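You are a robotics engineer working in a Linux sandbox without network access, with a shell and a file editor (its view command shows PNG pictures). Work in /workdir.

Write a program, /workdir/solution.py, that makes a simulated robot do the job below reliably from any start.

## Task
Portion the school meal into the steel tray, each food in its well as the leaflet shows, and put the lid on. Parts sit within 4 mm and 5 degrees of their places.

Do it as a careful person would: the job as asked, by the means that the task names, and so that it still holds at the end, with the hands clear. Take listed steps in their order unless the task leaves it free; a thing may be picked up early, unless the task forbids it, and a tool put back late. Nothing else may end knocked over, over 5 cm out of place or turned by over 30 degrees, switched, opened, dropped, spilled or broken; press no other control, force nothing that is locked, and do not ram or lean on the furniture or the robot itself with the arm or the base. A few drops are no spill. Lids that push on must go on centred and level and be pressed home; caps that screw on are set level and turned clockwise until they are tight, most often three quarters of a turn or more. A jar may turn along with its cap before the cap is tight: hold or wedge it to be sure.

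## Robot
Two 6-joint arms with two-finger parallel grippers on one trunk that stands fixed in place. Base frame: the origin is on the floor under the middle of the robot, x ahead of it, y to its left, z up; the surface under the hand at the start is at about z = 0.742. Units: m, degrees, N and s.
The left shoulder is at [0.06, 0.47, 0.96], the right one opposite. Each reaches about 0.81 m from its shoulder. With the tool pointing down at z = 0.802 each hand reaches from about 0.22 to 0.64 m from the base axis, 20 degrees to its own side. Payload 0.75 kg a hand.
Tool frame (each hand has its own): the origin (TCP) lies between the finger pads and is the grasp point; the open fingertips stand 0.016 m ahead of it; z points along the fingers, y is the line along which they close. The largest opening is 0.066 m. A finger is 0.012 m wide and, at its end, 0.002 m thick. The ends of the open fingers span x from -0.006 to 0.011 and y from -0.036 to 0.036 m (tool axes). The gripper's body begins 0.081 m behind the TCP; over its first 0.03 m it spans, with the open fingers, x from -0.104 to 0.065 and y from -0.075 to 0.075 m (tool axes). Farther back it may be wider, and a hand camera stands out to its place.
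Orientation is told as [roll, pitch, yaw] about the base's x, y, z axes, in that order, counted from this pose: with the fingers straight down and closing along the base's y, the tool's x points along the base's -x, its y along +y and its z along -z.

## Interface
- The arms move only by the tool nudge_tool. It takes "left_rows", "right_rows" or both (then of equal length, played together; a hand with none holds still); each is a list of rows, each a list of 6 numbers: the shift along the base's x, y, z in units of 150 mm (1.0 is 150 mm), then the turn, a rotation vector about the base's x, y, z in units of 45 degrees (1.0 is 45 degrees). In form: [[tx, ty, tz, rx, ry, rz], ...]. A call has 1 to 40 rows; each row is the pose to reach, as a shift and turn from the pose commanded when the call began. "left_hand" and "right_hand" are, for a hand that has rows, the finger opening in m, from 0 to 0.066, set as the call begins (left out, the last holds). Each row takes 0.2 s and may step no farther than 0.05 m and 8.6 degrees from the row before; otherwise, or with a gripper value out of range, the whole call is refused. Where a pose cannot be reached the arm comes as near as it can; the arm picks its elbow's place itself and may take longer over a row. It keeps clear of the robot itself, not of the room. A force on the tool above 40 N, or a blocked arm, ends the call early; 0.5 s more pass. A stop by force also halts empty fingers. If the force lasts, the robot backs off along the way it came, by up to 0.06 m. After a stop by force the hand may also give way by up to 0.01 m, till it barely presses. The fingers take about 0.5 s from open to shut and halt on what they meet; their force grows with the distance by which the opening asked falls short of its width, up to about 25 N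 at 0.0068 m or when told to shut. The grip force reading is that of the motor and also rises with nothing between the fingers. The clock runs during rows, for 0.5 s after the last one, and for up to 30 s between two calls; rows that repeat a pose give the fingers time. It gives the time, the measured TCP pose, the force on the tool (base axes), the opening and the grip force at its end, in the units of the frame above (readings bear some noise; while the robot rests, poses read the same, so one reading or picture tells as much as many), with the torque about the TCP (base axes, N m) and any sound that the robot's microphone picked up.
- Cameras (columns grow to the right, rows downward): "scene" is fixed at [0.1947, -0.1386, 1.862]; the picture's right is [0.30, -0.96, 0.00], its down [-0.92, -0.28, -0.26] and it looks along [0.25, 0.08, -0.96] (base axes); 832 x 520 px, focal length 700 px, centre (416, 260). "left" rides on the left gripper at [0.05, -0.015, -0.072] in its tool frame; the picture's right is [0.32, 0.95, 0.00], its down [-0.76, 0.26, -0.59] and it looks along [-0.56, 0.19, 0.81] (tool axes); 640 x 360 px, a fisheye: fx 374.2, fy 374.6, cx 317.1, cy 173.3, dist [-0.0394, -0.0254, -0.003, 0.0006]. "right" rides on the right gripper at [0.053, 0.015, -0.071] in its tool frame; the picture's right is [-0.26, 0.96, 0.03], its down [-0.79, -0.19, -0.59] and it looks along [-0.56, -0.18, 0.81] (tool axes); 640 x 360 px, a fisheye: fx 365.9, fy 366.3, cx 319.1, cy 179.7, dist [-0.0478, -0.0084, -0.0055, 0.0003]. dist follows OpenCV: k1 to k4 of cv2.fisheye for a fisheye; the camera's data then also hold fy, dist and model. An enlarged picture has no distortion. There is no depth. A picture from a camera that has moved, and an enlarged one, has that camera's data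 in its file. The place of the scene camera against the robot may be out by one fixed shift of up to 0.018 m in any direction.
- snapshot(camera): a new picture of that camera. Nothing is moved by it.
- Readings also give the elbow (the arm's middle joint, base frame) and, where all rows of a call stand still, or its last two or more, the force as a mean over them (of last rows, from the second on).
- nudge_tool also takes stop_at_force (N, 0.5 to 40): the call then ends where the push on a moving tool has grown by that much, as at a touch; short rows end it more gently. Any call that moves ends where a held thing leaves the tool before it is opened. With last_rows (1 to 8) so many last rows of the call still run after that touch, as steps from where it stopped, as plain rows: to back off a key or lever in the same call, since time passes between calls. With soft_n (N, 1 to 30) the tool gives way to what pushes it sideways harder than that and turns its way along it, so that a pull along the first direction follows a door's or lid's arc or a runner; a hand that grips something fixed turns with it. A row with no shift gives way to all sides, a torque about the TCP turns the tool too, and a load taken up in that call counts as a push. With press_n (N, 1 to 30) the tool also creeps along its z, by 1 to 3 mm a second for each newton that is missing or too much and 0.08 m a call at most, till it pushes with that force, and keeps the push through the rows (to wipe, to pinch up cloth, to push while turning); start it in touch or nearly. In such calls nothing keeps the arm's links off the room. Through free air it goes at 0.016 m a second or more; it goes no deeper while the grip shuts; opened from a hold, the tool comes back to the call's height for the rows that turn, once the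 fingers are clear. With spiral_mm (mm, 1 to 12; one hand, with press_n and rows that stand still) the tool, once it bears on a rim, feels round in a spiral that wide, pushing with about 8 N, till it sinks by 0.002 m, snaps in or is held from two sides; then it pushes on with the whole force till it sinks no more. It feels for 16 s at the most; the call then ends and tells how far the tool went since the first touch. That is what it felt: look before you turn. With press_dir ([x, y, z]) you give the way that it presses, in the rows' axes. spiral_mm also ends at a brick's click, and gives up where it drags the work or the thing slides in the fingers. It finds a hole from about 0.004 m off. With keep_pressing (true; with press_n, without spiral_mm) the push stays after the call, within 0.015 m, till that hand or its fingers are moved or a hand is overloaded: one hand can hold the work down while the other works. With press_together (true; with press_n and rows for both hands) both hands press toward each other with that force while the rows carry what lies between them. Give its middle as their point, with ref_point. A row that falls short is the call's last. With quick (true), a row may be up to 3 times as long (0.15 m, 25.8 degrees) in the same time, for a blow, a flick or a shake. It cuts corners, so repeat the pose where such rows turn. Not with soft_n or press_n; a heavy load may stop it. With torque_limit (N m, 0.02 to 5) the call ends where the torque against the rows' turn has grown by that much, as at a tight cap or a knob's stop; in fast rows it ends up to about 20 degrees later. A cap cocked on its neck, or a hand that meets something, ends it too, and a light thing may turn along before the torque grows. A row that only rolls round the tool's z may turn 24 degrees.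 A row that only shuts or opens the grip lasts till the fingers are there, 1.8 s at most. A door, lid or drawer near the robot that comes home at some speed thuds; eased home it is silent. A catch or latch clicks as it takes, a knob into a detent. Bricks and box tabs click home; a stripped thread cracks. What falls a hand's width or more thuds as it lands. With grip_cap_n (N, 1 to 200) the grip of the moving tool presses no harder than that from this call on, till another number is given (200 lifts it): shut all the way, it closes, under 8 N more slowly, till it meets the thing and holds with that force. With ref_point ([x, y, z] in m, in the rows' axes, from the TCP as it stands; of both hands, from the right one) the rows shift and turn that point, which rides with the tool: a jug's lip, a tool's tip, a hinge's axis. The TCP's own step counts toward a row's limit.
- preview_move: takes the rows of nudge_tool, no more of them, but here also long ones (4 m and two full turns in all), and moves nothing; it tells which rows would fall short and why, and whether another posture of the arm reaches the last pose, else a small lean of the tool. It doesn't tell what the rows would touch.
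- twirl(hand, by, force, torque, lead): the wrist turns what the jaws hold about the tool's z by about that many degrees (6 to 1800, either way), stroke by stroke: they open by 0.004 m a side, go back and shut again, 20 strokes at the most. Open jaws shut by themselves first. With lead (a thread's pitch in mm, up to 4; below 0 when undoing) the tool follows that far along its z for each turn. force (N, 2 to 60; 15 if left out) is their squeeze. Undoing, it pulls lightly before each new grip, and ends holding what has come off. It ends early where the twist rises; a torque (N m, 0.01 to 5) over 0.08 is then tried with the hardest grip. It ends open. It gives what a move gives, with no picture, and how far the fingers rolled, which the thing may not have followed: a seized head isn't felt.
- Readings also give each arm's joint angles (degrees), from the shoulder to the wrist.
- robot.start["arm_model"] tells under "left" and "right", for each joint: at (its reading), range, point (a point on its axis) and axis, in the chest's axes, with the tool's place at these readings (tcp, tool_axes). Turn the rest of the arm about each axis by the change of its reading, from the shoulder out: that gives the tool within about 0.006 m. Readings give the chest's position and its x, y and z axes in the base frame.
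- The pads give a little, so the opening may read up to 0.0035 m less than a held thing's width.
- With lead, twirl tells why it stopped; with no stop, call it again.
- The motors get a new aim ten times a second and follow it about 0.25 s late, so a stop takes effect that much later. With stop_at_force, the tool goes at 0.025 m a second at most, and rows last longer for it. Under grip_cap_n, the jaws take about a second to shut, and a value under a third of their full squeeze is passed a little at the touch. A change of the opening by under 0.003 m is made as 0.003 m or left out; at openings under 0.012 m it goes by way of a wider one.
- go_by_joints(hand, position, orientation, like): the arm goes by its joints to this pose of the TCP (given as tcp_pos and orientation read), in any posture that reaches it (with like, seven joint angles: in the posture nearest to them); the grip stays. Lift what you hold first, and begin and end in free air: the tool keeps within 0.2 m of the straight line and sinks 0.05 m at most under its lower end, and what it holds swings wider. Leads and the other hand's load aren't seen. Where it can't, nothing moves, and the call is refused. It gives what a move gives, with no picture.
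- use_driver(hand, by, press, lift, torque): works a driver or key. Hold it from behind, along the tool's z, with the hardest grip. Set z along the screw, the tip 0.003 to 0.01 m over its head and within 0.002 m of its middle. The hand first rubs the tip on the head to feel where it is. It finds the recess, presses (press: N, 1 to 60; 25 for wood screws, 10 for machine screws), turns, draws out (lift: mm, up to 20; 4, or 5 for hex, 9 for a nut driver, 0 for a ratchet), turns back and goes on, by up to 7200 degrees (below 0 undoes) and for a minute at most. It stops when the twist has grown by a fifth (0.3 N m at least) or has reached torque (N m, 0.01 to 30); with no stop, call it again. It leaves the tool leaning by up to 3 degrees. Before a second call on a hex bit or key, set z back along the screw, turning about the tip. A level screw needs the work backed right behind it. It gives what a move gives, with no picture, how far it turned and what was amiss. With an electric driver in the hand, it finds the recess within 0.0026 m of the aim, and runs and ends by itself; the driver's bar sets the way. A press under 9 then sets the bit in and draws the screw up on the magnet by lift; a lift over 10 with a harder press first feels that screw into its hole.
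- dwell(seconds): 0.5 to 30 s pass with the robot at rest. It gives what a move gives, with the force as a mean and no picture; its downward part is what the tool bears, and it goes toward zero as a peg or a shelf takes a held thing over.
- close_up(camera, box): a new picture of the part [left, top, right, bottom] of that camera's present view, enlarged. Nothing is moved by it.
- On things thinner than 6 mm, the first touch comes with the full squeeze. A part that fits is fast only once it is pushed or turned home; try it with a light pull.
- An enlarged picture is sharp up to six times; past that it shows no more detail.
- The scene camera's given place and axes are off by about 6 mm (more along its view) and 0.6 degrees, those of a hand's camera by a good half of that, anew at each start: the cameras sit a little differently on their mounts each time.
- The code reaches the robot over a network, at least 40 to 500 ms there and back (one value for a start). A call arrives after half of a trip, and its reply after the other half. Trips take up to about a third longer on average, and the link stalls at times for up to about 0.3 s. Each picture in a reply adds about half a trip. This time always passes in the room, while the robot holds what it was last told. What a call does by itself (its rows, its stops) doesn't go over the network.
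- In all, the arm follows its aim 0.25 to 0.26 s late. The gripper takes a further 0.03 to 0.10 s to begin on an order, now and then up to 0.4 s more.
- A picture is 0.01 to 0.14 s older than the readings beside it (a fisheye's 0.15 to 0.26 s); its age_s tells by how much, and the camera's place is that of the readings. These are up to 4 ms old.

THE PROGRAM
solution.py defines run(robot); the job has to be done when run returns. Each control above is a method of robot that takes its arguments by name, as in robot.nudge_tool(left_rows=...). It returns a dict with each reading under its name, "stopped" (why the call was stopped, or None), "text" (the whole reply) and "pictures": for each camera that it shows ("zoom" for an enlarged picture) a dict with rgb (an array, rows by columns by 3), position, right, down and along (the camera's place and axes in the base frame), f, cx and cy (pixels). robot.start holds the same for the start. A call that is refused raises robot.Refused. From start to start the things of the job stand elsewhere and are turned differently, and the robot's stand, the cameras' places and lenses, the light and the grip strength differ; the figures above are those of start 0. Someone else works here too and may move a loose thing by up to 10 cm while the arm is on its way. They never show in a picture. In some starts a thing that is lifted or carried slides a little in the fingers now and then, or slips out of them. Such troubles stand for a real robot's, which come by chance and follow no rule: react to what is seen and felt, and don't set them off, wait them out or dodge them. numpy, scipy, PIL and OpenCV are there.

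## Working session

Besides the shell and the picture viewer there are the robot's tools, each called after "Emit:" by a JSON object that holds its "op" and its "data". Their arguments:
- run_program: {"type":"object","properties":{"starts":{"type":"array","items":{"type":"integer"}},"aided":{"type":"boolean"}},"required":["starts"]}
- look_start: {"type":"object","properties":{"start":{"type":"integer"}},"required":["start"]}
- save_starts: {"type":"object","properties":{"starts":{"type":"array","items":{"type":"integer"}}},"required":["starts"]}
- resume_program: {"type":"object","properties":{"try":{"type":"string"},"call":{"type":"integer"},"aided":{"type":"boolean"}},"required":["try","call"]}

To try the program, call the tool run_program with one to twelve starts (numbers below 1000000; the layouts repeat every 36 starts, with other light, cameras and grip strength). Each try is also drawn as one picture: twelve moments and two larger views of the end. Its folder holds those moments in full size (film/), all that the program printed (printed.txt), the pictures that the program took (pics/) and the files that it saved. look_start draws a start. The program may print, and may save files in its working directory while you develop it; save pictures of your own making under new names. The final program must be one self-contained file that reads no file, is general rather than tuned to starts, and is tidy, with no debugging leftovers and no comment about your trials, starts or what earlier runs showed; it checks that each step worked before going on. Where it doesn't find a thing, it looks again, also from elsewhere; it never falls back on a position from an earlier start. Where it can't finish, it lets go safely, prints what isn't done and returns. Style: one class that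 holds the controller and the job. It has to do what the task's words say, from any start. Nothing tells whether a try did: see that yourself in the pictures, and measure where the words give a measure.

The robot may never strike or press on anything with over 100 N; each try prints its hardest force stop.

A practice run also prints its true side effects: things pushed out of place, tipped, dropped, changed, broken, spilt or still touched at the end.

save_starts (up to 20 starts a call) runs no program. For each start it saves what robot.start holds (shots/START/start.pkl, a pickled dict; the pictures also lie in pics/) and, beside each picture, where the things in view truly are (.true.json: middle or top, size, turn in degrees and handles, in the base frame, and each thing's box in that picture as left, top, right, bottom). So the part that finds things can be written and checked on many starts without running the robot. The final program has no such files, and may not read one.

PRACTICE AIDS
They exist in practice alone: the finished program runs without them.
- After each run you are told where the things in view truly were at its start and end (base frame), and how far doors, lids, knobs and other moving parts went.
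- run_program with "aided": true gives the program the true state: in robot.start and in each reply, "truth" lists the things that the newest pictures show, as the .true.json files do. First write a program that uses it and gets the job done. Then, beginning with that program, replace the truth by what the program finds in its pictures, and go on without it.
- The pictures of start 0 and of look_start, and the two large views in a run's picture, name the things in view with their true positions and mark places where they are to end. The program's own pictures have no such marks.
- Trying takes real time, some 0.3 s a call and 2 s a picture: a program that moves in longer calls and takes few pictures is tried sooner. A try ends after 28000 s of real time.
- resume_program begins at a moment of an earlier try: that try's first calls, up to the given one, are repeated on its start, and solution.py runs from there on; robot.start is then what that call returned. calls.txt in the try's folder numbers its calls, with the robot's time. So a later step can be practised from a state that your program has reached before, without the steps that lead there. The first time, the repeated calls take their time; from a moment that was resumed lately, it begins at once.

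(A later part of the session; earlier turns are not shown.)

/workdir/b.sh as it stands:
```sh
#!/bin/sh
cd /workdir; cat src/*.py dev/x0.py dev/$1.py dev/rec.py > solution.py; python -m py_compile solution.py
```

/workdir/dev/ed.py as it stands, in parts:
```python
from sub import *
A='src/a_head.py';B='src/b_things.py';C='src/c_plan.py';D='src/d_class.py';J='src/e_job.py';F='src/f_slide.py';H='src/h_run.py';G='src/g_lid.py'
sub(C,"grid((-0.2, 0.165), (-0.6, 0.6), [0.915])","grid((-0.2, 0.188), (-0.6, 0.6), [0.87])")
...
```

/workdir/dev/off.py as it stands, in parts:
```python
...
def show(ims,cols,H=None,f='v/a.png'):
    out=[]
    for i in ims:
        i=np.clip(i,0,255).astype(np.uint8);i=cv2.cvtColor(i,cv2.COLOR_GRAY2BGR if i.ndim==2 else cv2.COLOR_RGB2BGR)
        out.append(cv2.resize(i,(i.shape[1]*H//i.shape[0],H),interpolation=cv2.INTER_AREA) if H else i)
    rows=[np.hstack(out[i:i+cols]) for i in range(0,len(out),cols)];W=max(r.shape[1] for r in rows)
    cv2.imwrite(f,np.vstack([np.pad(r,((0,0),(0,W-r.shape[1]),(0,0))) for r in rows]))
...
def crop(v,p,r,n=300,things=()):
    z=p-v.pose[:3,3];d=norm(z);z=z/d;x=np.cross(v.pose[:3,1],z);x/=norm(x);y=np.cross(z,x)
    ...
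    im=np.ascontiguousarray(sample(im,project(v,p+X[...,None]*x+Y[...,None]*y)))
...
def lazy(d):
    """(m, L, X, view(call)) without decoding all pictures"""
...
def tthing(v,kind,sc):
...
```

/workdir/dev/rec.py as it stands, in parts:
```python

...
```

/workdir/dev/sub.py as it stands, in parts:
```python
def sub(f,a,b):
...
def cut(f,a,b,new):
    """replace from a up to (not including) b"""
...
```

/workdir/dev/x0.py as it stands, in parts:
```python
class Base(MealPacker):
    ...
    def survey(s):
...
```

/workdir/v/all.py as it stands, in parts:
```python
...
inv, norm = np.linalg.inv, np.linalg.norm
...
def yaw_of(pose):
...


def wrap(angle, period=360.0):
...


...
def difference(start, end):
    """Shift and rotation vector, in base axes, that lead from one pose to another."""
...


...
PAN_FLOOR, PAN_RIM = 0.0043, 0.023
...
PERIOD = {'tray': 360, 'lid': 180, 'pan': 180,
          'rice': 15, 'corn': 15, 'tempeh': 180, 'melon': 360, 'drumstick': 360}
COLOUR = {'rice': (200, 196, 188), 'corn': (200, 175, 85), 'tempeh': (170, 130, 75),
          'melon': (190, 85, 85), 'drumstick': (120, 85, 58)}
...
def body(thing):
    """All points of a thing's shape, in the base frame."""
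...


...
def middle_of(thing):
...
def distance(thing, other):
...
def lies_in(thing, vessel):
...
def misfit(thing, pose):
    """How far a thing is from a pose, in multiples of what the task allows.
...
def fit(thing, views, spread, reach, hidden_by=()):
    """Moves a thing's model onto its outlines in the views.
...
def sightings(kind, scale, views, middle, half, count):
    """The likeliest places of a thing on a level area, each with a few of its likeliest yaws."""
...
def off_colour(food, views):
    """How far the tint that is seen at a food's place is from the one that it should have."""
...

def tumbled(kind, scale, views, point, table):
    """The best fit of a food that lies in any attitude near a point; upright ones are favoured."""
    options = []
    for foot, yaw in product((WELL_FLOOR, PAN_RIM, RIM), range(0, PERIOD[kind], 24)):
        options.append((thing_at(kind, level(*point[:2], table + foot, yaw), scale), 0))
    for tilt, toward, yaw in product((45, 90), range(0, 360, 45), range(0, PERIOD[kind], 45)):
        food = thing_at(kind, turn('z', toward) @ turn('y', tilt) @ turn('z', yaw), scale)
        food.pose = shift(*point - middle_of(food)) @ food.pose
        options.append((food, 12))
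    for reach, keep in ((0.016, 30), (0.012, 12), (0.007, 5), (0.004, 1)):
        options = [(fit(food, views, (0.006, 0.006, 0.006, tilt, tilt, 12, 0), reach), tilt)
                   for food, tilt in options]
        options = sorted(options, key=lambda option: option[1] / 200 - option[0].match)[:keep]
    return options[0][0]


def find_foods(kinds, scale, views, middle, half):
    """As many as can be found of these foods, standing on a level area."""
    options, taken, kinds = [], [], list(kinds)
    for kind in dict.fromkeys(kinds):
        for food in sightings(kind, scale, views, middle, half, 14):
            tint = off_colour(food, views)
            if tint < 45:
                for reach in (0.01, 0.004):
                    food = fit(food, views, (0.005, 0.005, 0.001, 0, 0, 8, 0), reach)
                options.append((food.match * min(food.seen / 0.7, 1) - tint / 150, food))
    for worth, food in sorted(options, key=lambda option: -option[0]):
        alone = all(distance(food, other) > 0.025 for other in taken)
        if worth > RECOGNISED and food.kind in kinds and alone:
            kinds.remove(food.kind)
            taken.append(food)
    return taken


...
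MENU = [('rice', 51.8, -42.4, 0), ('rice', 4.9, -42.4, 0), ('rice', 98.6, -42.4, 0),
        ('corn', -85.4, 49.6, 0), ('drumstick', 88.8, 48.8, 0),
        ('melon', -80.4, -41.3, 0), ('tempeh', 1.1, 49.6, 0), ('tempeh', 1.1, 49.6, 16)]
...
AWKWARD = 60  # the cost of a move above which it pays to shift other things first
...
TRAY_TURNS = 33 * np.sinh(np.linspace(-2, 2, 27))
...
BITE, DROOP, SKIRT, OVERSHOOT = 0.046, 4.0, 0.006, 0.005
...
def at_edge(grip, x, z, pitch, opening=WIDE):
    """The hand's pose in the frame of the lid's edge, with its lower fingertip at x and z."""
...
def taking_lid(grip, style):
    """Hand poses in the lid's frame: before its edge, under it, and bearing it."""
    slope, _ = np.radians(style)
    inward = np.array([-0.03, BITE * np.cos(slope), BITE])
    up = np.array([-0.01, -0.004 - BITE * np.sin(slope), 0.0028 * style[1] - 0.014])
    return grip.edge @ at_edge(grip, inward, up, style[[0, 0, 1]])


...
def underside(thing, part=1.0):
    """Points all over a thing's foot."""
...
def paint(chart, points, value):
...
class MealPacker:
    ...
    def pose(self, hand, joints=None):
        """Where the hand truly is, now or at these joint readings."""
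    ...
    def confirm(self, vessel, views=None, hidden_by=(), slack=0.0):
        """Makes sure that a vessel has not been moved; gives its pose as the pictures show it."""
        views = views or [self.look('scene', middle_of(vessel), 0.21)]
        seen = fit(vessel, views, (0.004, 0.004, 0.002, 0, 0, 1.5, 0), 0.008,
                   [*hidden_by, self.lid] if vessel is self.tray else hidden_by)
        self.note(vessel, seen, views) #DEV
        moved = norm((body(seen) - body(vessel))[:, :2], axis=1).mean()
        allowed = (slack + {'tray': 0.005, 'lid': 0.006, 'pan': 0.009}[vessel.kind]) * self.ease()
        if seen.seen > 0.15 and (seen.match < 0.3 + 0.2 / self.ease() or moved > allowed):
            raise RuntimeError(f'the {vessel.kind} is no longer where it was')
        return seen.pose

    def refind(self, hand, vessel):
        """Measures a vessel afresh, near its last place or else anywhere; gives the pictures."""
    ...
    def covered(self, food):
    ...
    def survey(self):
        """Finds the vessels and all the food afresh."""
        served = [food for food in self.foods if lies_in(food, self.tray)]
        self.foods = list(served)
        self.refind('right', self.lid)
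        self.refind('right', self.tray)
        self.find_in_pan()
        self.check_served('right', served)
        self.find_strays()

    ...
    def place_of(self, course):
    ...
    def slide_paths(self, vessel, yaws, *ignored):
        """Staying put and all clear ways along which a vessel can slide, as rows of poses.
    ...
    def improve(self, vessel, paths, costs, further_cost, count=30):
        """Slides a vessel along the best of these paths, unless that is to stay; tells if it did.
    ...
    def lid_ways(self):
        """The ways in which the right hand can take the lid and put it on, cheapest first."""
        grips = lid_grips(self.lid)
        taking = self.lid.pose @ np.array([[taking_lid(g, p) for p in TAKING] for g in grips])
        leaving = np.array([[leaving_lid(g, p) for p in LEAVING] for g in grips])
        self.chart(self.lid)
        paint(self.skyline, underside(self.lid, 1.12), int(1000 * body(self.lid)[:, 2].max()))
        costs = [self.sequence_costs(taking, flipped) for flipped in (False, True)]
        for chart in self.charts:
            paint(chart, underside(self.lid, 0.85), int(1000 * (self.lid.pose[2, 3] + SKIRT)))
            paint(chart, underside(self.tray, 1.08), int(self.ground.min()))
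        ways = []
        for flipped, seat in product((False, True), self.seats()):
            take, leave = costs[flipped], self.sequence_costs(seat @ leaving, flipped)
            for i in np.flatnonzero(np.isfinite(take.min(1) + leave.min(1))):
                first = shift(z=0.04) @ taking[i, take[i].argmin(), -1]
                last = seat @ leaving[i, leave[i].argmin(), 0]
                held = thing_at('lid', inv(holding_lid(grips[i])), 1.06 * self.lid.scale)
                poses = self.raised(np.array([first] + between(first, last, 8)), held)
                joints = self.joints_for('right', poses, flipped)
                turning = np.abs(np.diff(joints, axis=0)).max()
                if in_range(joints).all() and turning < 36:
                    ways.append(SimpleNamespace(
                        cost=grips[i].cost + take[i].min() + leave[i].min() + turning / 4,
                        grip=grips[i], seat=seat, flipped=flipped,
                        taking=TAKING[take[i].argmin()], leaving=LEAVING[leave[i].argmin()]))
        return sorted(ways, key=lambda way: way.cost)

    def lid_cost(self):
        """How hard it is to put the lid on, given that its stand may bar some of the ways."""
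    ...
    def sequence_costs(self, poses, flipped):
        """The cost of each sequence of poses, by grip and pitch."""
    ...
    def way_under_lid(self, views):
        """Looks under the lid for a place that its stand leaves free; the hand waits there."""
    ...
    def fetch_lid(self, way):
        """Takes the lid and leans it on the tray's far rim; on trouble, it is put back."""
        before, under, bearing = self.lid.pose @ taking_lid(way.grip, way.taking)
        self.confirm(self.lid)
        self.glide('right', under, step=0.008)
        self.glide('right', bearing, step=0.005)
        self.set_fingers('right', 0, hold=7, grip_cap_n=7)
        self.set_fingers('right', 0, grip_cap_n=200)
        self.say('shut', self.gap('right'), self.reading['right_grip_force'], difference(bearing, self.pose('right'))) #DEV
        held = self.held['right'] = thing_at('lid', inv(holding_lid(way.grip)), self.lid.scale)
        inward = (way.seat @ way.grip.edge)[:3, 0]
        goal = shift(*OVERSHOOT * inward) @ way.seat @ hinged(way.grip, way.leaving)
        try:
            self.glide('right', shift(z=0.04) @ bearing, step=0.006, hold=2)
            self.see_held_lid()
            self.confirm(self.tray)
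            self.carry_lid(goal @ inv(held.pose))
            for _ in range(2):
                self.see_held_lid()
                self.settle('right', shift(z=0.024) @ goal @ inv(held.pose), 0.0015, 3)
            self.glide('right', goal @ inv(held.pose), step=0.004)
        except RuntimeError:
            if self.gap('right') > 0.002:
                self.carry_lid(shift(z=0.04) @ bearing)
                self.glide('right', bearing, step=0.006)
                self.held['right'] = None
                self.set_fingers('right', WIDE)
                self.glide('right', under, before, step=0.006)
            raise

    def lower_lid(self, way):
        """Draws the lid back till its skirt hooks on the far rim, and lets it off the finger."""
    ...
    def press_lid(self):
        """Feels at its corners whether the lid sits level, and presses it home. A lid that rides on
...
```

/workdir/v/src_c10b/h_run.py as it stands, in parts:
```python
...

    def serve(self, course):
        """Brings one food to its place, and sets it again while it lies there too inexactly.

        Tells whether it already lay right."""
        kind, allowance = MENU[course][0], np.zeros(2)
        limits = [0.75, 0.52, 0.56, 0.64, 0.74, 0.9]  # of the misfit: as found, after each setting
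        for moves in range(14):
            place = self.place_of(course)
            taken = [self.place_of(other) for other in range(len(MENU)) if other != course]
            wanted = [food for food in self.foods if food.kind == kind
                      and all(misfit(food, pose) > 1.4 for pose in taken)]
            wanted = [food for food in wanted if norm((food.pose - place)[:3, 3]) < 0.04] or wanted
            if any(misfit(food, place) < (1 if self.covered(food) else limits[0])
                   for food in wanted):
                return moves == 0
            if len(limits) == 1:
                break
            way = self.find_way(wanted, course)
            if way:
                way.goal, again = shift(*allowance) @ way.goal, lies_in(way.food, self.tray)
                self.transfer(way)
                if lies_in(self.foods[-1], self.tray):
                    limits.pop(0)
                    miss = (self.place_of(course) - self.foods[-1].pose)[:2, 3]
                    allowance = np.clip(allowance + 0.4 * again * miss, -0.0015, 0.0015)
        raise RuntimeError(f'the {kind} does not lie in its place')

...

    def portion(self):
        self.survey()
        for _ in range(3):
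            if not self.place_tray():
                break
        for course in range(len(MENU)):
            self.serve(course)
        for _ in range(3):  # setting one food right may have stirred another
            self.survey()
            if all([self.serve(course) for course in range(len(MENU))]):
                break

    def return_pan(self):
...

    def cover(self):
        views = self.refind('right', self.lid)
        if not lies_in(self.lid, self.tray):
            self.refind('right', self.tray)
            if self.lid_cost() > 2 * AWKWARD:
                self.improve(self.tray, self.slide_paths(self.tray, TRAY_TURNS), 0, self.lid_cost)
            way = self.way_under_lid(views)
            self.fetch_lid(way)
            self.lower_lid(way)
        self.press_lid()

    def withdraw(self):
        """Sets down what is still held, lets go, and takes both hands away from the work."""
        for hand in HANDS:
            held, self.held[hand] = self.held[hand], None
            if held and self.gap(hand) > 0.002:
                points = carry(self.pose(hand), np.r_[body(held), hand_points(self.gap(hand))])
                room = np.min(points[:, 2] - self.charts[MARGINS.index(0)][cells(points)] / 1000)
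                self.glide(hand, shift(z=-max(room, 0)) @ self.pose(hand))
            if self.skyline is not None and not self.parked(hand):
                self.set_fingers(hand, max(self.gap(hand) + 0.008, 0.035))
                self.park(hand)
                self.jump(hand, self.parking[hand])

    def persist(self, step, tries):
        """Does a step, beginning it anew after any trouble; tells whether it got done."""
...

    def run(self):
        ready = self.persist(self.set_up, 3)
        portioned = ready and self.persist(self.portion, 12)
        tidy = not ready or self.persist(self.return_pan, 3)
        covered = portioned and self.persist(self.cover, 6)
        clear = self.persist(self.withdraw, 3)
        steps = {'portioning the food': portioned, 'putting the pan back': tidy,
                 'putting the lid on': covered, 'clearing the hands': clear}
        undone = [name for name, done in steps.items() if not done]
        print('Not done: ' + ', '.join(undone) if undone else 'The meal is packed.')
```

```bash
cd /workdir && for r in 050_start581 050_start605 045_start545; do echo $r; grep -E "found|stray|TROUBLE" runs/$r/say.txt | cut -c1-200 | head -20; done
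```

```text
050_start581
76 found melo 0.90 temp 0.89 corn 0.87 temp 0.81 drum 0.75
88 stray [0.337, -0.075, 0.7808] tilt 0.0 10.4469
101 stray [0.373, 0.012, 0.7808] tilt 0.0 10.4469
101 stray [0.373, 0.012, 0.7808] tilt 0.0 10.4469
110 stray [0.412, 0.066, 0.7808] tilt 7.2648 10.4469
110 stray [0.412, 0.066, 0.7808] tilt 4.4669 10.4469
118 stray [0.775, -0.9, 0.7808] tilt 0.0 3.1548
126 stray [0.79, -0.828, 0.7808] tilt 0.0 6.9162
132 stray [0.31, -0.42, 0.7808] tilt 93.8085 11.8475
139 stray [0.259, -0.321, 0.7808] tilt 92.3675 3.8609
139 stray [0.259, -0.321, 0.7808] tilt 95.1947 24.1962
146 stray [0.439, -0.42, 0.7808] tilt 85.441 10.3508
146 TROUBLE RuntimeError('the rice was not found') [('portion', 1944), ('survey', 2040), ('survey', 1321), ('find_in_pan', 1289), ('find_strays', 1294), ('find_stray', 1313)]
167 found temp 0.94 temp 0.88 melo 0.94 corn 0.88 drum 0.74 rice 0.67 rice 0.66 rice 0.65
180 stray [0.373, 0.015, 0.7808] tilt 0.0 10.4469
188 stray [0.337, -0.075, 0.7808] tilt 0.0 10.4469
201 stray [0.373, 0.015, 0.7808] tilt 0.0 10.4469
209 stray [0.775, -0.9, 0.7808] tilt 0.0 2.2954
217 stray [0.79, -0.828, 0.7808] tilt 0.0 7.7327
223 stray [0.31, -0.42, 0.7808] tilt 87.9289 11.7538
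050_start605
82 found temp 0.77 melo 0.83 temp 0.72 rice 0.67 corn 0.69 rice 0.63
94 stray [0.424, 0.198, 0.7792] tilt 0.0 6.4642
102 stray [0.55, -0.255, 0.7792] tilt 89.0394 17.5513
110 stray [0.64, -0.273, 0.7792] tilt 95.0552 10.4469
118 stray [0.463, -0.24, 0.7792] tilt 89.9482 0.9356
118 stray [0.463, -0.24, 0.7792] tilt 91.8446 4.8285
127 stray [0.481, -0.15, 0.7792] tilt 96.7512 6.8207
135 stray [0.643, -0.174, 0.7792] tilt 90.0249 15.8159
143 stray [0.712, -0.138, 0.7792] tilt 90.4445 15.1159
143 stray [0.712, -0.138, 0.7792] tilt 113.9649 17.6789
143 TROUBLE RuntimeError('the rice was not found') [('portion', 1944), ('survey', 2040), ('survey', 1321), ('find_in_pan', 1289), ('find_strays', 1294), ('find_stray', 1313)]
167 found temp 0.77 temp 0.72 corn 0.61 melo 0.69 rice 0.62 rice 0.63
179 stray [0.409, 0.264, 0.7792] tilt 0.0 3.8239
191 stray [0.616, 0.27, 0.7792] tilt 0.0 6.6311
476 found temp 0.98 temp 0.99 drum 0.93 melo 0.92
840 found
045_start545
76 found temp 0.90 melo 0.90 temp 0.81 corn 0.79 rice 0.70 rice 0.68 drum 0.70 rice 0.65
88 stray [0.337, -0.075, 0.7798] tilt 0.0 2.7501
101 stray [0.412, 0.066, 0.7798] tilt 0.0 3.8691
114 stray [0.373, 0.015, 0.7798] tilt 0.0 6.1215
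121 stray [0.445, -0.414, 0.7798] tilt 97.2924 6.0832
128 stray [0.262, -0.321, 0.7798] tilt 89.705 10.3501
135 stray [0.394, -0.336, 0.7798] tilt 87.8877 7.4599
135 stray [0.394, -0.336, 0.7798] tilt 88.4926 6.6777
141 stray [0.316, -0.417, 0.7798] tilt 90.1153 4.6537
141 stray [0.316, -0.417, 0.7798] tilt 90.0346 5.9316
149 stray [0.769, -0.9, 0.7798] tilt 121.1493 3.9896
149 stray [0.769, -0.9, 0.7798] tilt 58.1525 4.0376
157 stray [0.316, -0.255, 0.7798] tilt 93.3795 6.5911
157 TROUBLE RuntimeError('the rice was not found') [('portion', 1940), ('survey', 2036), ('survey', 1318), ('find_in_pan', 1286), ('find_strays', 1291), ('find_stray', 1310)]
177 found temp 0.86 melo 0.88 temp 0.79 corn 0.76 rice 0.73 rice 0.70 rice 0.69 drum 0.70
190 stray [0.373, 0.015, 0.7798] tilt 0.0 4.5556
197 stray [0.442, -0.414, 0.7798] tilt 89.0297 12.5449
204 stray [0.262, -0.321, 0.7798] tilt 85.667 12.1966
211 stray [0.394, -0.336, 0.7798] tilt 87.8152 7.2179
211 stray [0.394, -0.336, 0.7798] tilt 88.5198 8.2784
```

```bash
cd /workdir/dev && cat > t95.py <<'E'
from off import *
ims=[]
for d in sys.argv[1:]:
    m,L,X,view=lazy(d)
    c,a,pan=[x for x in X if x[2].kind=='pan'][0];sc=[x for x in X if x[2].kind=='tray'][0][2].scale;vs=[view(i) for i in [i for i in m.pics if i<=c][-3:]]
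    T=tthing(vs[2],'rice',sc)
    print(d,m.gain)
    for k,t in enumerate(T):
        f=t
        for reach in (0.01,0.004):f=fit(f,vs,(0.005,0.005,0.001,0,0,8,0),reach)
        print('all %.2f'%f.match,difference(t.pose,f.pose)[:3]*1000,'tint %.0f'%off_colour(f,vs))
        for v in vs:
            g=fit(f,[v],(0.005,0.005,0.001,0,0,8,0),0.006);print('   ',v.camera,'%.2f %.2f'%(g.match,g.seen),difference(f.pose,g.pose)[:3]*1000)
            if k<2:ims.append(crop(v,middle_of(f),0.045,220,[f]))
show(ims,6)
E
python t95.py runs/050_start581 runs/050_start605 runs/045_start545
```

```text
runs/050_start581 {'left': array([0.96, 1.02, 1.03]), 'right': array([0.97, 1.01, 1.02]), 'scene': array([0.99, 1.01, 0.99], dtype=float32)}
all 0.65 [ 6.32 -7.29  2.2 ] tint 10
    left 0.83 1.00 [ 1.18  0.01 -0.02]
    left 0.83 1.00 [-0.77 -0.25  0.01]
    scene 0.90 1.00 [-2.05  2.43  0.01]
all 0.58 [ 5.41 -5.89  2.62] tint 10
    left 0.80 0.88 [ 1.89  0.16 -0.01]
    left 0.82 1.00 [-0.18 -0.24 -0.03]
    scene 0.88 1.00 [-1.87  1.76 -0.  ]
all 0.64 [ 4.31 -5.12  2.31] tint 10
    left 0.78 1.00 [ 1.76  0.33 -0.06]
    left 0.80 1.00 [-0.23 -0.29 -0.18]
    scene 0.86 1.00 [-1.73  1.08  0.05]
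runs/050_start605 {'left': array([0.94, 1.01, 1.07]), 'right': array([0.93, 1.02, 1.07]), 'scene': array([0.91, 1.01, 1.09], dtype=float32)}
all 0.67 [-6.29  9.35 -3.69] tint 1
    left 0.75 1.00 [ 1.62 -0.04  0.62]
    left 0.76 1.00 [ 2.08 -1.2   0.57]
    scene 0.84 1.00 [-0.57 -0.24  0.08]
all 0.58 [-2.79  8.04 -0.67] tint 2
    left 0.72 0.96 [0.48 0.55 0.48]
    left 0.75 1.00 [ 0.62 -0.66  0.6 ]
    scene 0.81 1.00 [-3.65 -0.12  0.06]
all 0.63 [-0.7   7.84  1.05] tint 2
    left 0.75 1.00 [-0.3   1.14  0.49]
    left 0.85 1.00 [ 0.32 -0.06  0.5 ]
    scene 0.88 1.00 [-4.29  0.14  0.05]
runs/045_start545 {'left': array([0.96, 1.  , 1.05]), 'right': array([1.02, 1.  , 0.99]), 'scene': array([0.98, 0.99, 1.03], dtype=float32)}
all 0.66 [ 6.26 -5.77  0.08] tint 6
    left 0.89 1.00 [0.66 0.1  0.31]
    left 0.81 1.00 [-0.76 -1.42  0.23]
    scene 0.82 1.00 [-2.09  0.58 -0.01]
all 0.64 [ 4.95 -6.38  0.12] tint 6
    left 0.81 1.00 [1.52 0.83 0.33]
    left 0.84 1.00 [-0.06 -0.74  0.34]
    scene 0.80 1.00 [-1.47  0.77  0.01]
all 0.70 [ 3.52 -6.45  1.02] tint 4
    left 0.79 1.00 [1.54 1.15 0.14]
    left 0.80 1.00 [ 0.09 -0.41 -0.03]
    scene 0.85 1.00 [-1.29  0.66  0.04]
```

View /workdir/v/a.png

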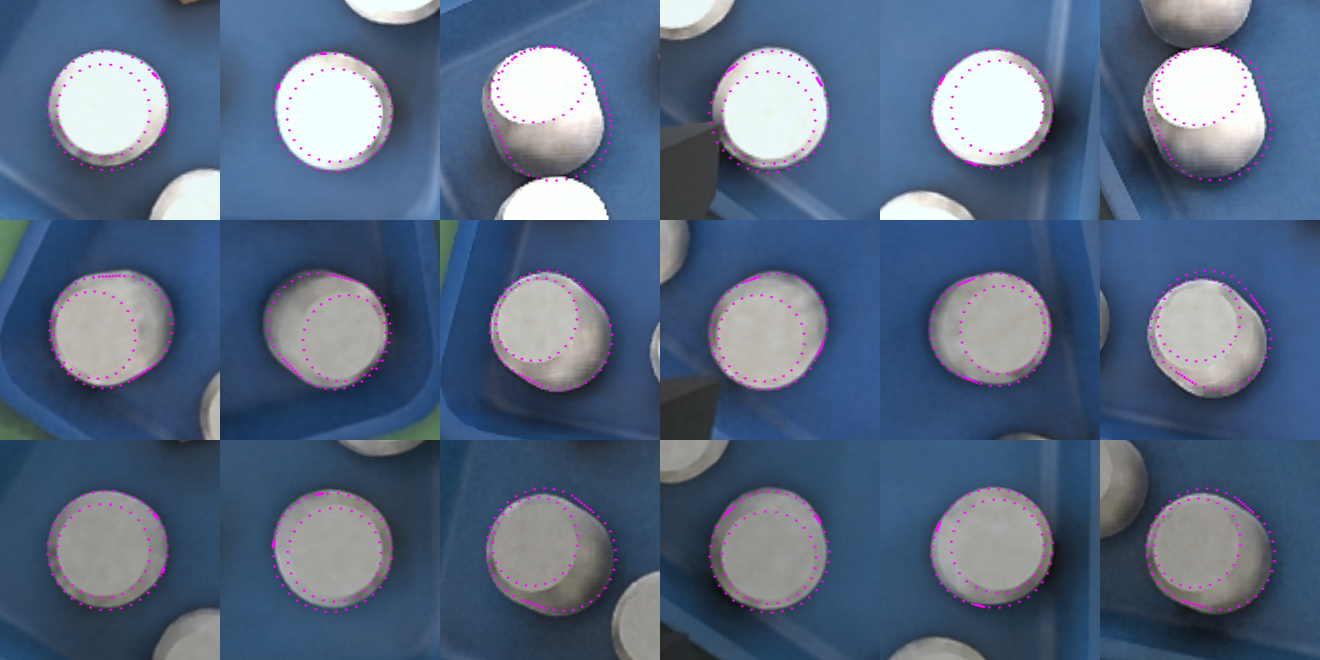

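```bash
cd /workdir/dev && cat > t96.py <<'E'
from off import *
def single(food,views):
    s=[fit(food,[v],(0.002,0.002,0,0,0,0,0),0.005) for v in views]
    return np.average([f.match for f in s],weights=[f.seen+1e-6 for f in s])
for d in sys.argv[1:]:
    d,*k=d.split(':');m,L,X,view=lazy(d)
    pans=[x for x in X if x[2].kind=='pan']
    c,a,pan=[x for x in pans if x[0]==int(k[0])][0] if k else pans[0];sc=[x for x in X if x[2].kind=='tray'][0][2].scale;vs=[view(i) for i in [i for i in m.pics if i<=c][-3:]]
    out=[]
    for kind in COLOUR:
        T=tthing(vs[2],kind,sc);good={};bad=[(0,0)];wy=[(0,0)]
        for food in sightings(kind,sc,vs,pan.pose[:3,3]+[0,0,PAN_FLOOR],(.19,.19),14):
            tint=off_colour(food,vs)
            if tint<45:
                for reach in (0.01,0.004):food=fit(food,vs,(0.005,0.005,0.001,0,0,8,0),reach)
                if food.seen<.7 or food.match<.3:continue
                j=[i for i,t in enumerate(T) if distance(t,food)<.02];r=(single(food,vs),food.match)
                if j and (PERIOD[kind]==15 or abs(wrap(yaw_of(inv(T[j[0]].pose)@food.pose),PERIOD[kind]))<12):good[j[0]]=max(good.get(j[0],(0,0)),r)
                elif j:wy.append(r)
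                else:bad.append((r[0]-tint/150,r[1]-tint/150))
        out.append(kind[0]+' '+' '.join('%.0f>%.0f'%(100*b,100*a) for a,b in good.values())+' (%.0f>%.0f'%tuple(100*np.array(max(bad))[::-1])+(' y%.0f>%.0f'%tuple(100*np.array(max(wy))[::-1]) if len(wy)>1 else '')+')')
    print(d[5:],' | '.join(out),flush=True)
E
(python t96.py $(cd ..; ls -d runs/050* runs/045*) > /tmp/o1 2>&1 &) ; python t96.py $(cd ..; ls -d runs/044* runs/043*) ; sleep 5; cat /tmp/o1; cd ..; ls runs | wc -l; grep -A1 -E "stray" runs/*/say.txt | grep -B1 -E " == " | grep stray | cut -c1-120
```

```text
043_start2 r 83>84 82>82 81>82 (29>28) | c 90>91 (24>26) | t 98>99 100>100 (40>40 y39>40) | m 94>93 (14>14 y61>62) | d 88>86 (43>46 y61>62)
043_start507 r 76>79 76>76 75>74 (0>0) | c 84>85 (25>27) | t 99>100 100>100 (54>52 y38>39) | m 94>96 (0>0 y55>56) | d 89>91 (38>40 y51>51)
043_start510 r 91>91 88>88 87>88 (0>0) | c 90>91 (21>28) | t 55>100 100>100 (35>37 y41>41) | m 100>100 (24>24 y60>60) | d 99>97 (44>52 y53>51)
043_start512 r 87>87 87>89 86>88 (0>0) | c 83>84 (23>35) | t 99>99 100>100 (40>42 y36>36) | m 95>97 (25>24 y59>60) | d 97>98 (47>49 y52>52)
043_start514 r 85>86 89>88 85>85 (0>0) | c 94>94 (34>38) | t 97>99 99>99 (43>43 y35>37) | m 98>99 (0>0 y59>59) | d 98>98 (43>45 y62>67)
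043_start522 r 82>81 82>82 85>85 (0>0) | c 85>89 (17>18) | t 100>100 99>100 (32>33 y37>38) | m 97>98 (36>33 y59>59) | d 96>97 (38>46 y64>58)
044_start523 r 84>83 83>86 87>86 (0>0) | c 92>93 (26>29) | t 99>100 99>100 (34>33 y37>36) | m 96>96 (18>18 y60>60) | d 96>97 (36>39 y43>45)
044_start524 r 85>84 86>89 87>86 (0>0) | c 85>86 (35>41) | t 99>100 99>100 (43>44 y37>38) | m 95>95 (0>0 y51>55) | d 96>97 (45>46 y48>50)
044_start526 r 86>86 84>84 89>88 (0>0) | c 92>92 (25>28) | t 99>100 100>100 (41>40 y37>37) | m 100>100 (21>23 y60>61) | d 96>96 (45>45 y51>54)
044_start527 r 82>82 87>86 82>83 (0>0) | c 89>88 (23>23) | t 100>100 100>100 (37>41 y37>37) | m 92>92 (30>35 y58>58) | d 94>92 (41>46 y48>49)
044_start528 r 82>82 81>81 85>84 (0>0) | c 91>89 (36>41) | t 93>93 100>99 (57>59 y39>39) | m 97>97 (27>27 y60>60) | d 96>95 (46>48 y72>76)
045_start535 r 82>83 88>88 85>85 (0>0) | c 86>84 (12>16) | t 100>100 98>99 (34>33 y43>44) | m 94>95 (31>33 y62>61) | d 96>98 (44>46 y47>47)
045_start536 r 85>85 80>80 82>82 (0>0) | c 90>90 (25>27) | t 100>100 100>100 (38>35 y38>39) | m 100>100 (11>11 y58>59) | d 98>97 (39>39 y47>48)
045_start537 r 79>79 80>80 80>80 (0>0) | c 90>89 (31>38) | t 97>98 99>100 (45>46 y39>39) | m 97>99 (0>0 y57>58) | d 97>99 (47>46 y51>50)
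045_start538 r 86>86 90>90 88>88 (0>0) | c 90>88 (23>25) | t 100>100 100>99 (28>32 y37>38) | m 98>99 (25>24 y62>62) | d 98>95 (44>43 y50>51)
045_start540 r 86>87 84>84 89>90 (0>0) | c 93>93 (23>25) | t 56>99 99>99 (26>26 y39>41) | m 95>94 (6>10 y58>58) | d 94>95 (39>40 y44>42)
045_start545 r 65>84 68>82 70>81 (0>0) | c 79>85 (0>0) | t 90>100 81>99 (27>38 y30>36) | m 90>100 (12>14 y51>57) | d 71>79 (36>46 y42>50)
050_start576 r 81>82 80>80 81>85 (0>0) | c 96>95 (27>33) | t 99>100 98>100 (36>41 y39>37) | m 97>97 (10>10 y63>63) | d 97>96 (48>46 y44>47)
050_start577 r 83>83 86>85 85>85 (0>0) | c 92>92 (29>34) | t 99>99 100>100 (42>40 y37>37) | m 97>98 (0>0 y59>55) | d 98>99 (40>46 y49>51)
050_start581 r 58>84 64>85 62>81 (0>0) | c 87>91 (15>14) | t 90>100 81>100 (28>38) | m 90>99 (18>20 y57>58) | d 75>79 (39>44 y47>48)
050_start597 r 89>89 87>88 83>85 (0>0) | c 87>89 (25>26) | t 100>100 98>100 (29>34 y38>38) | m 95>93 (22>23 y59>58) | d 92>91 (55>56 y50>51)
050_start601 r 83>83 86>85 86>86 (0>0) | c 92>94 (21>20) | t 100>98 99>100 (40>40 y43>42) | m 99>99 (25>25 y63>62) | d 90>92 (50>46 y55>57)
136
runs/032_start173/say.txt:656 stray [0.556, -0.213, 0.7763] tilt 0.0 23.9551Traceback (most recent call last):
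  File "/workdir/dev/t96.py", line 8, in <module>
    c,a,pan=[x for x in pans if x[0]==int(k[0])][0] if k else pans[0];sc=[x for x in X if x[2].kind=='tray'][0][2].scale;vs=[view(i) for i in [i for i in m.pics if i<=c][-3:]]
                                                              ~~~~^^^
IndexError: list index out of range
```

```bash
cd /workdir/dev && cat sub.py x0.py x4.py && cat > e_.py <<'E'
from sub import *
sub('b_things','''def tumbled(kind,''','''def rated(food, views):
    """A food whose match is mostly taken view by view, as cameras may disagree by millimetres."""
    singly = [fit(food, [view], (0.002, 0.002, 0, 0, 0, 0, 0), 0.005) for view in views]
    match = np.average([one.match for one in singly], weights=[one.seen + 1e-6 for one in singly])
    food.match += 0.75 * (match - food.match)
    return food


def tumbled(kind,''')
sub('b_things','''    return options[0][0]
''','''    return rated(options[0][0], views)
''')
sub('b_things','''                options.append((food.match * min(food.seen / 0.7, 1) - tint / 150, food))
''','''                worth = rated(food, views).match * min(food.seen / 0.7, 1) - tint / 150
                options.append((worth, food))
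''')
sub('e_job',"'pan': 0.009}","'pan': 0.014}")
sub('c_plan','''    """Hand poses in the lid's frame: before its edge, under it, and bearing it."""
    slope, _ = np.radians(style)
    inward = np.array([-0.03, BITE * np.cos(slope), BITE])
    up = np.array([-0.01, -0.004 - BITE * np.sin(slope), 0.0028 * style[1] - 0.014])
    return grip.edge @ at_edge(grip, inward, up, style[[0, 0, 1]])
''','''    """Hand poses in the lid's frame: before its edge, halfway in, under it, and bearing it."""
    slope, _ = np.radians(style)
    inward = np.r_[np.linspace(-0.03, BITE * np.cos(slope), 3), BITE]
    up = np.r_[np.linspace(-0.01, -0.004 - BITE * np.sin(slope), 3), 0.0028 * style[1] - 0.014]
    return grip.edge @ at_edge(grip, inward, up, style[[0, 0, 0, 1]])
''')
sub('g_lid','''        costs = [self.sequence_costs(taking, flipped)''','''        for chart in self.charts:  # what dips into a well would drag the tray along
            paint(chart, underside(self.tray, 0.95), int(1000 * body(self.tray)[:, 2].max()))
        costs = [self.sequence_costs(taking, flipped)''')
sub('g_lid',"before, under, bearing = self.lid.pose","before, _, under, bearing = self.lid.pose")
sub('e_job','''        """Finds the vessels and all the food afresh."""
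        served = [food for food in self.foods if lies_in(food, self.tray)]
        self.foods = list(served)
        self.refind('right', self.lid)
''','''        """Finds the tray, the pan and all the food afresh."""
        served = [food for food in self.foods if lies_in(food, self.tray)]
        self.foods = list(served)
''')
sub('h_run','''    def serve(self, course):''','''    def served(self, course, limit=1.0):
        """Whether a course lies in its place; covered food need only meet the task's own limit."""
        place = self.place_of(course)
        return any(misfit(food, place) < (1 if self.covered(food) else limit)
                   for food in self.foods if food.kind == MENU[course][0])

    def serve(self, course):''')
sub('h_run','''        for moves in range(14):
            place = self.place_of(course)
''','''        for moves in range(14):
            if self.served(course, limits[0]):
                return moves == 0
            if len(limits) == 1:
                break
            place = self.place_of(course)
''')
sub('h_run','''            if any(misfit(food, place) < (1 if self.covered(food) else limits[0])
                   for food in wanted):
                return moves == 0
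            if len(limits) == 1:
                break
''','')
sub('h_run','''    def portion(self):
        self.survey()
''','''    def portion(self):
        """Serves what isn't yet served, and leaves the pan at home and the tray fit for the lid."""
        self.survey()
''')
sub('h_run','''        for _ in range(3):  # setting one food right may have stirred another
            self.survey()
''','''        for _ in range(3):  # setting one thing right may have stirred another
            self.return_pan()
            if self.lid_cost() > 2 * AWKWARD:
                self.improve(self.tray, self.slide_paths(self.tray, TRAY_TURNS), 0, self.lid_cost)
            self.survey()
''')
cut('h_run','''    def cover(self):''','''    def withdraw(self):''','''    def pack(self):
        """Does the job from any state; the meal is checked anew before each try at the lid."""
        self.refind('right', self.lid)
        if not lies_in(self.lid, self.tray):
            self.portion()
            views = self.refind('right', self.lid)
            self.confirm(self.tray)
            self.refind('right', self.tray)
            way = self.way_under_lid(views)
            self.fetch_lid(way)
            self.lower_lid(way)
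        self.press_lid()

''')
s=open('../src/h_run.py').read();s=s[:s.index('    def run(self):')]+'''    def run(self):
        undone = []
        if not self.persist(self.set_up, 3):
            undone.append('serving the food and putting the lid on')
        else:
            if not self.persist(self.pack, 16):
                undone = [f'serving the {kind}' for course, (kind, *_) in enumerate(MENU)
                          if not self.served(course)] + ['putting the lid on']
            if not self.persist(self.return_pan, 3):
                undone.append('putting the pan back')
        if not self.persist(self.withdraw, 3):
            undone.append('clearing the hands')
        print('Not done: ' + ', '.join(undone) if undone else 'The meal is packed.')
''';open('../src/h_run.py','w').write(s)
E
python e_.py; sed -n 60,150p ../src/h_run.py; cat ../src/*.py | grep -v '#DEV' | awk 'length>100'
```

```text
def sub(f,a,b):
    f='/workdir/'+(f if '.' in f else 'src/'+f+'.py');s=open(f).read();assert s.count(a)==1,(f,s.count(a),a);open(f,'w').write(s.replace(a,b))
def cut(f,a,b,new):
    """replace from a up to (not including) b"""
    f='/workdir/'+(f if '.' in f else 'src/'+f+'.py');s=open(f).read();assert s.count(a)==1,(f,s.count(a),a);i=s.index(a);j=s.index(b,i+1) if b else len(s);open(f,'w').write(s[:i]+new+s[j:])

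class Base(MealPacker):
    NAMES={'tray':'school meal tray','lid':'school meal tray lid','pan':'serving pan','rice':'rice round','corn':'corn cob piece','tempeh':'tempeh block','melon':'watermelon piece','drumstick':'fried drumstick'}
    YAW0={'tray':90,'lid':90,'pan':90,'melon':90}
    tally=[];extra=[];G=None;out=None
    def say(s,*a):
        f=lambda x:(np.round(x*[1e3,1e3,1e3,1,1,1],1).tolist() if x.shape==(6,) else x.round(4).tolist()) if isinstance(x,np.ndarray) else round(float(x),4) if isinstance(x,(float,np.floating)) else x
        s.out=s.out or open('say.txt','w');print(len(s.robot.log)-1,*map(f,a),file=s.out,flush=True)
    def true(s,t):
        for e in s.robot.log[::-1]:
            if e[0] in('close_up','snapshot','start'):
                c=[x for x in e[2].get('truth',[]) if x['name']==s.NAMES[t.kind]]
                return min(c,key=lambda x:norm(x['centre']-middle_of(t))) if c else None
    def tpose(s,t):
        x=s.true(t)
        return None if x is None else level(*x['centre'],x['yaw']+s.YAW0.get(t.kind,0))@shift(z=-half_size(t)[2]/2)
    def note(s,guess,seen,view):
        s.extra.append((len(s.robot.log)-1,dict(vars(guess)),dict(vars(seen))))
        p=s.tpose(guess);e='-'
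        if p is not None:
            if guess.kind=='tray' and view is None:s.G=shift(*(seen.pose-p)[:3,3])
            e=difference(seen.pose,p if s.G is None else s.G@p);e[5]=wrap(yaw_of(p)-yaw_of(seen.pose),PERIOD[guess.kind])*(PERIOD[guess.kind]>15);e[3:5]=s.true(guess)['tilt'],0
        s.say('  see',guess.kind,'m%.2f s%.2f'%(seen.match,seen.seen),difference(guess.pose,seen.pose),'err',e)
    def peek(s,tag):
        if 'truth' not in s.robot.start:return
        s.look('scene',middle_of(s.tray),.24);l,t=s.tpose(s.lid),s.tpose(s.tray)
        if l is None or t is None:return
        rel=difference(np.eye(4),inv(t)@l);rel[5]=wrap(rel[5],180);rel[3]=s.true(s.lid)['tilt']
        s.say(tag,rel,'tray',difference(s.tray.pose,s.G@t))
    def survey(s):
        s.say('survey');super().survey()
        if not hasattr(s,'saved'):s.saved=1;_pk.dump({k:v for k,v in vars(s).items() if k not in('robot','charts','skyline','extra','out')},open('world.pkl','wb'))
    def persist(s,step,tries):
        def f():
            try:step()
            except Exception as e:s.say('TROUBLE',repr(e),[(x.name,x.lineno) for x in _tb.extract_tb(e.__traceback__)][1:]);raise
        return super().persist(f,tries)

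class Dev(Base):
    def serve(s,c):pass
                            lambda: best_move().cost, 12):
                return self.find_in_pan()
            way = cheapest([way, self.plan_room(wanted, self.place_of(course))])
        if way.cost > 2 * AWKWARD:
            paths = self.slide_paths(self.tray, TRAY_TURNS)
            if self.improve(self.tray, paths, self.serving_costs(paths[:, -1], [course]),
                            lambda: best_move().cost):
                return None
        if not np.isfinite(way.cost):
            raise RuntimeError(f'no way was found to serve the {MENU[course][0]}')
        return way

    def portion(self):
        """Serves what isn't yet served, and leaves the pan at home and the tray fit for the lid."""
        self.survey()
        for _ in range(3):
            if not self.place_tray():
                break
        for course in range(len(MENU)):
            self.serve(course)
        for _ in range(3):  # setting one thing right may have stirred another
            self.return_pan()
            if self.lid_cost() > 2 * AWKWARD:
                self.improve(self.tray, self.slide_paths(self.tray, TRAY_TURNS), 0, self.lid_cost)
            self.survey()
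            if all([self.serve(course) for course in range(len(MENU))]):
                break

    def return_pan(self):
        for _ in range(3):
            turned = abs(yaw_of(inv(self.pan.pose) @ self.pan_home))
            if misfit(self.pan, self.pan_home) < 5 and turned < 18:
                return
            self.refind('left', self.pan)
            self.slide(self.pan, np.array(between(self.pan.pose, self.pan_home, 8)))
        raise RuntimeError('the pan is not back in its place')

    def pack(self):
        """Does the job from any state; the meal is checked anew before each try at the lid."""
        self.refind('right', self.lid)
        if not lies_in(self.lid, self.tray):
            self.portion()
            views = self.refind('right', self.lid)
            self.confirm(self.tray)
            self.refind('right', self.tray)
            way = self.way_under_lid(views)
            self.fetch_lid(way)
            self.lower_lid(way)
        self.press_lid()

    def withdraw(self):
        """Sets down what is still held, lets go, and takes both hands away from the work."""
        for hand in HANDS:
            held, self.held[hand] = self.held[hand], None
            if held and self.gap(hand) > 0.002:
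                points = carry(self.pose(hand), np.r_[body(held), hand_points(self.gap(hand))])
                room = np.min(points[:, 2] - self.charts[MARGINS.index(0)][cells(points)] / 1000)
                self.glide(hand, shift(z=-max(room, 0)) @ self.pose(hand))
            if self.skyline is not None and not self.parked(hand):
                self.set_fingers(hand, max(self.gap(hand) + 0.008, 0.035))
                self.park(hand)
                self.jump(hand, self.parking[hand])

    def persist(self, step, tries):
        """Does a step, beginning it anew after any trouble; tells whether it got done."""
        for _ in range(tries):
            try:
                self.withdraw()
                step()
                return True
            except (RuntimeError, ValueError, IndexError, cv2.error, self.robot.Refused) as trouble:
                print(f'Trouble: {trouble}')
                self.mishaps.append(self.errand)
        return False

    def run(self):
        undone = []
        if not self.persist(self.set_up, 3):
            undone.append('serving the food and putting the lid on')
        else:
            if not self.persist(self.pack, 16):
                undone = [f'serving the {kind}' for course, (kind, *_) in enumerate(MENU)
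                          if not self.served(course)] + ['putting the lid on']
            if not self.persist(self.return_pan, 3):
                undone.append('putting the pan back')
        if not self.persist(self.withdraw, 3):
            undone.append('clearing the hands')
        print('Not done: ' + ', '.join(undone) if undone else 'The meal is packed.')
```

```bash
cd /workdir/dev && cat > e_.py <<'E'
from sub import *
sub('h_run','''            self.lower_lid(way)
        self.press_lid()
''','''            self.lower_lid(way)
''')
sub('h_run','"""Does the job from any state; the meal is checked anew before each try at the lid."""','"""Fills and covers the tray; the meal is checked anew before each try at the lid."""')
cut('h_run','    def run(self):',None,'''    def run(self):
        ready = self.persist(self.set_up, 3)
        covered = ready and self.persist(self.pack, 15)
        steps = [(f'serving the {kind}', ready and self.served(course))
                 for course, (kind, *_) in enumerate(MENU)]
        steps += [('putting the lid on', covered),
                  ('pressing the lid home', covered and self.persist(self.press_lid, 4)),
                  ('putting the pan back', not ready or self.persist(self.return_pan, 3)),
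                  ('clearing the hands', self.persist(self.withdraw, 3))]
        undone = [name for name, done in steps if not done]
        print('Not done: ' + ', '.join(undone) if undone else 'The meal is packed.')
''')
E
python e_.py; cd ..; ./b.sh x5
```

```text
(no output)
```

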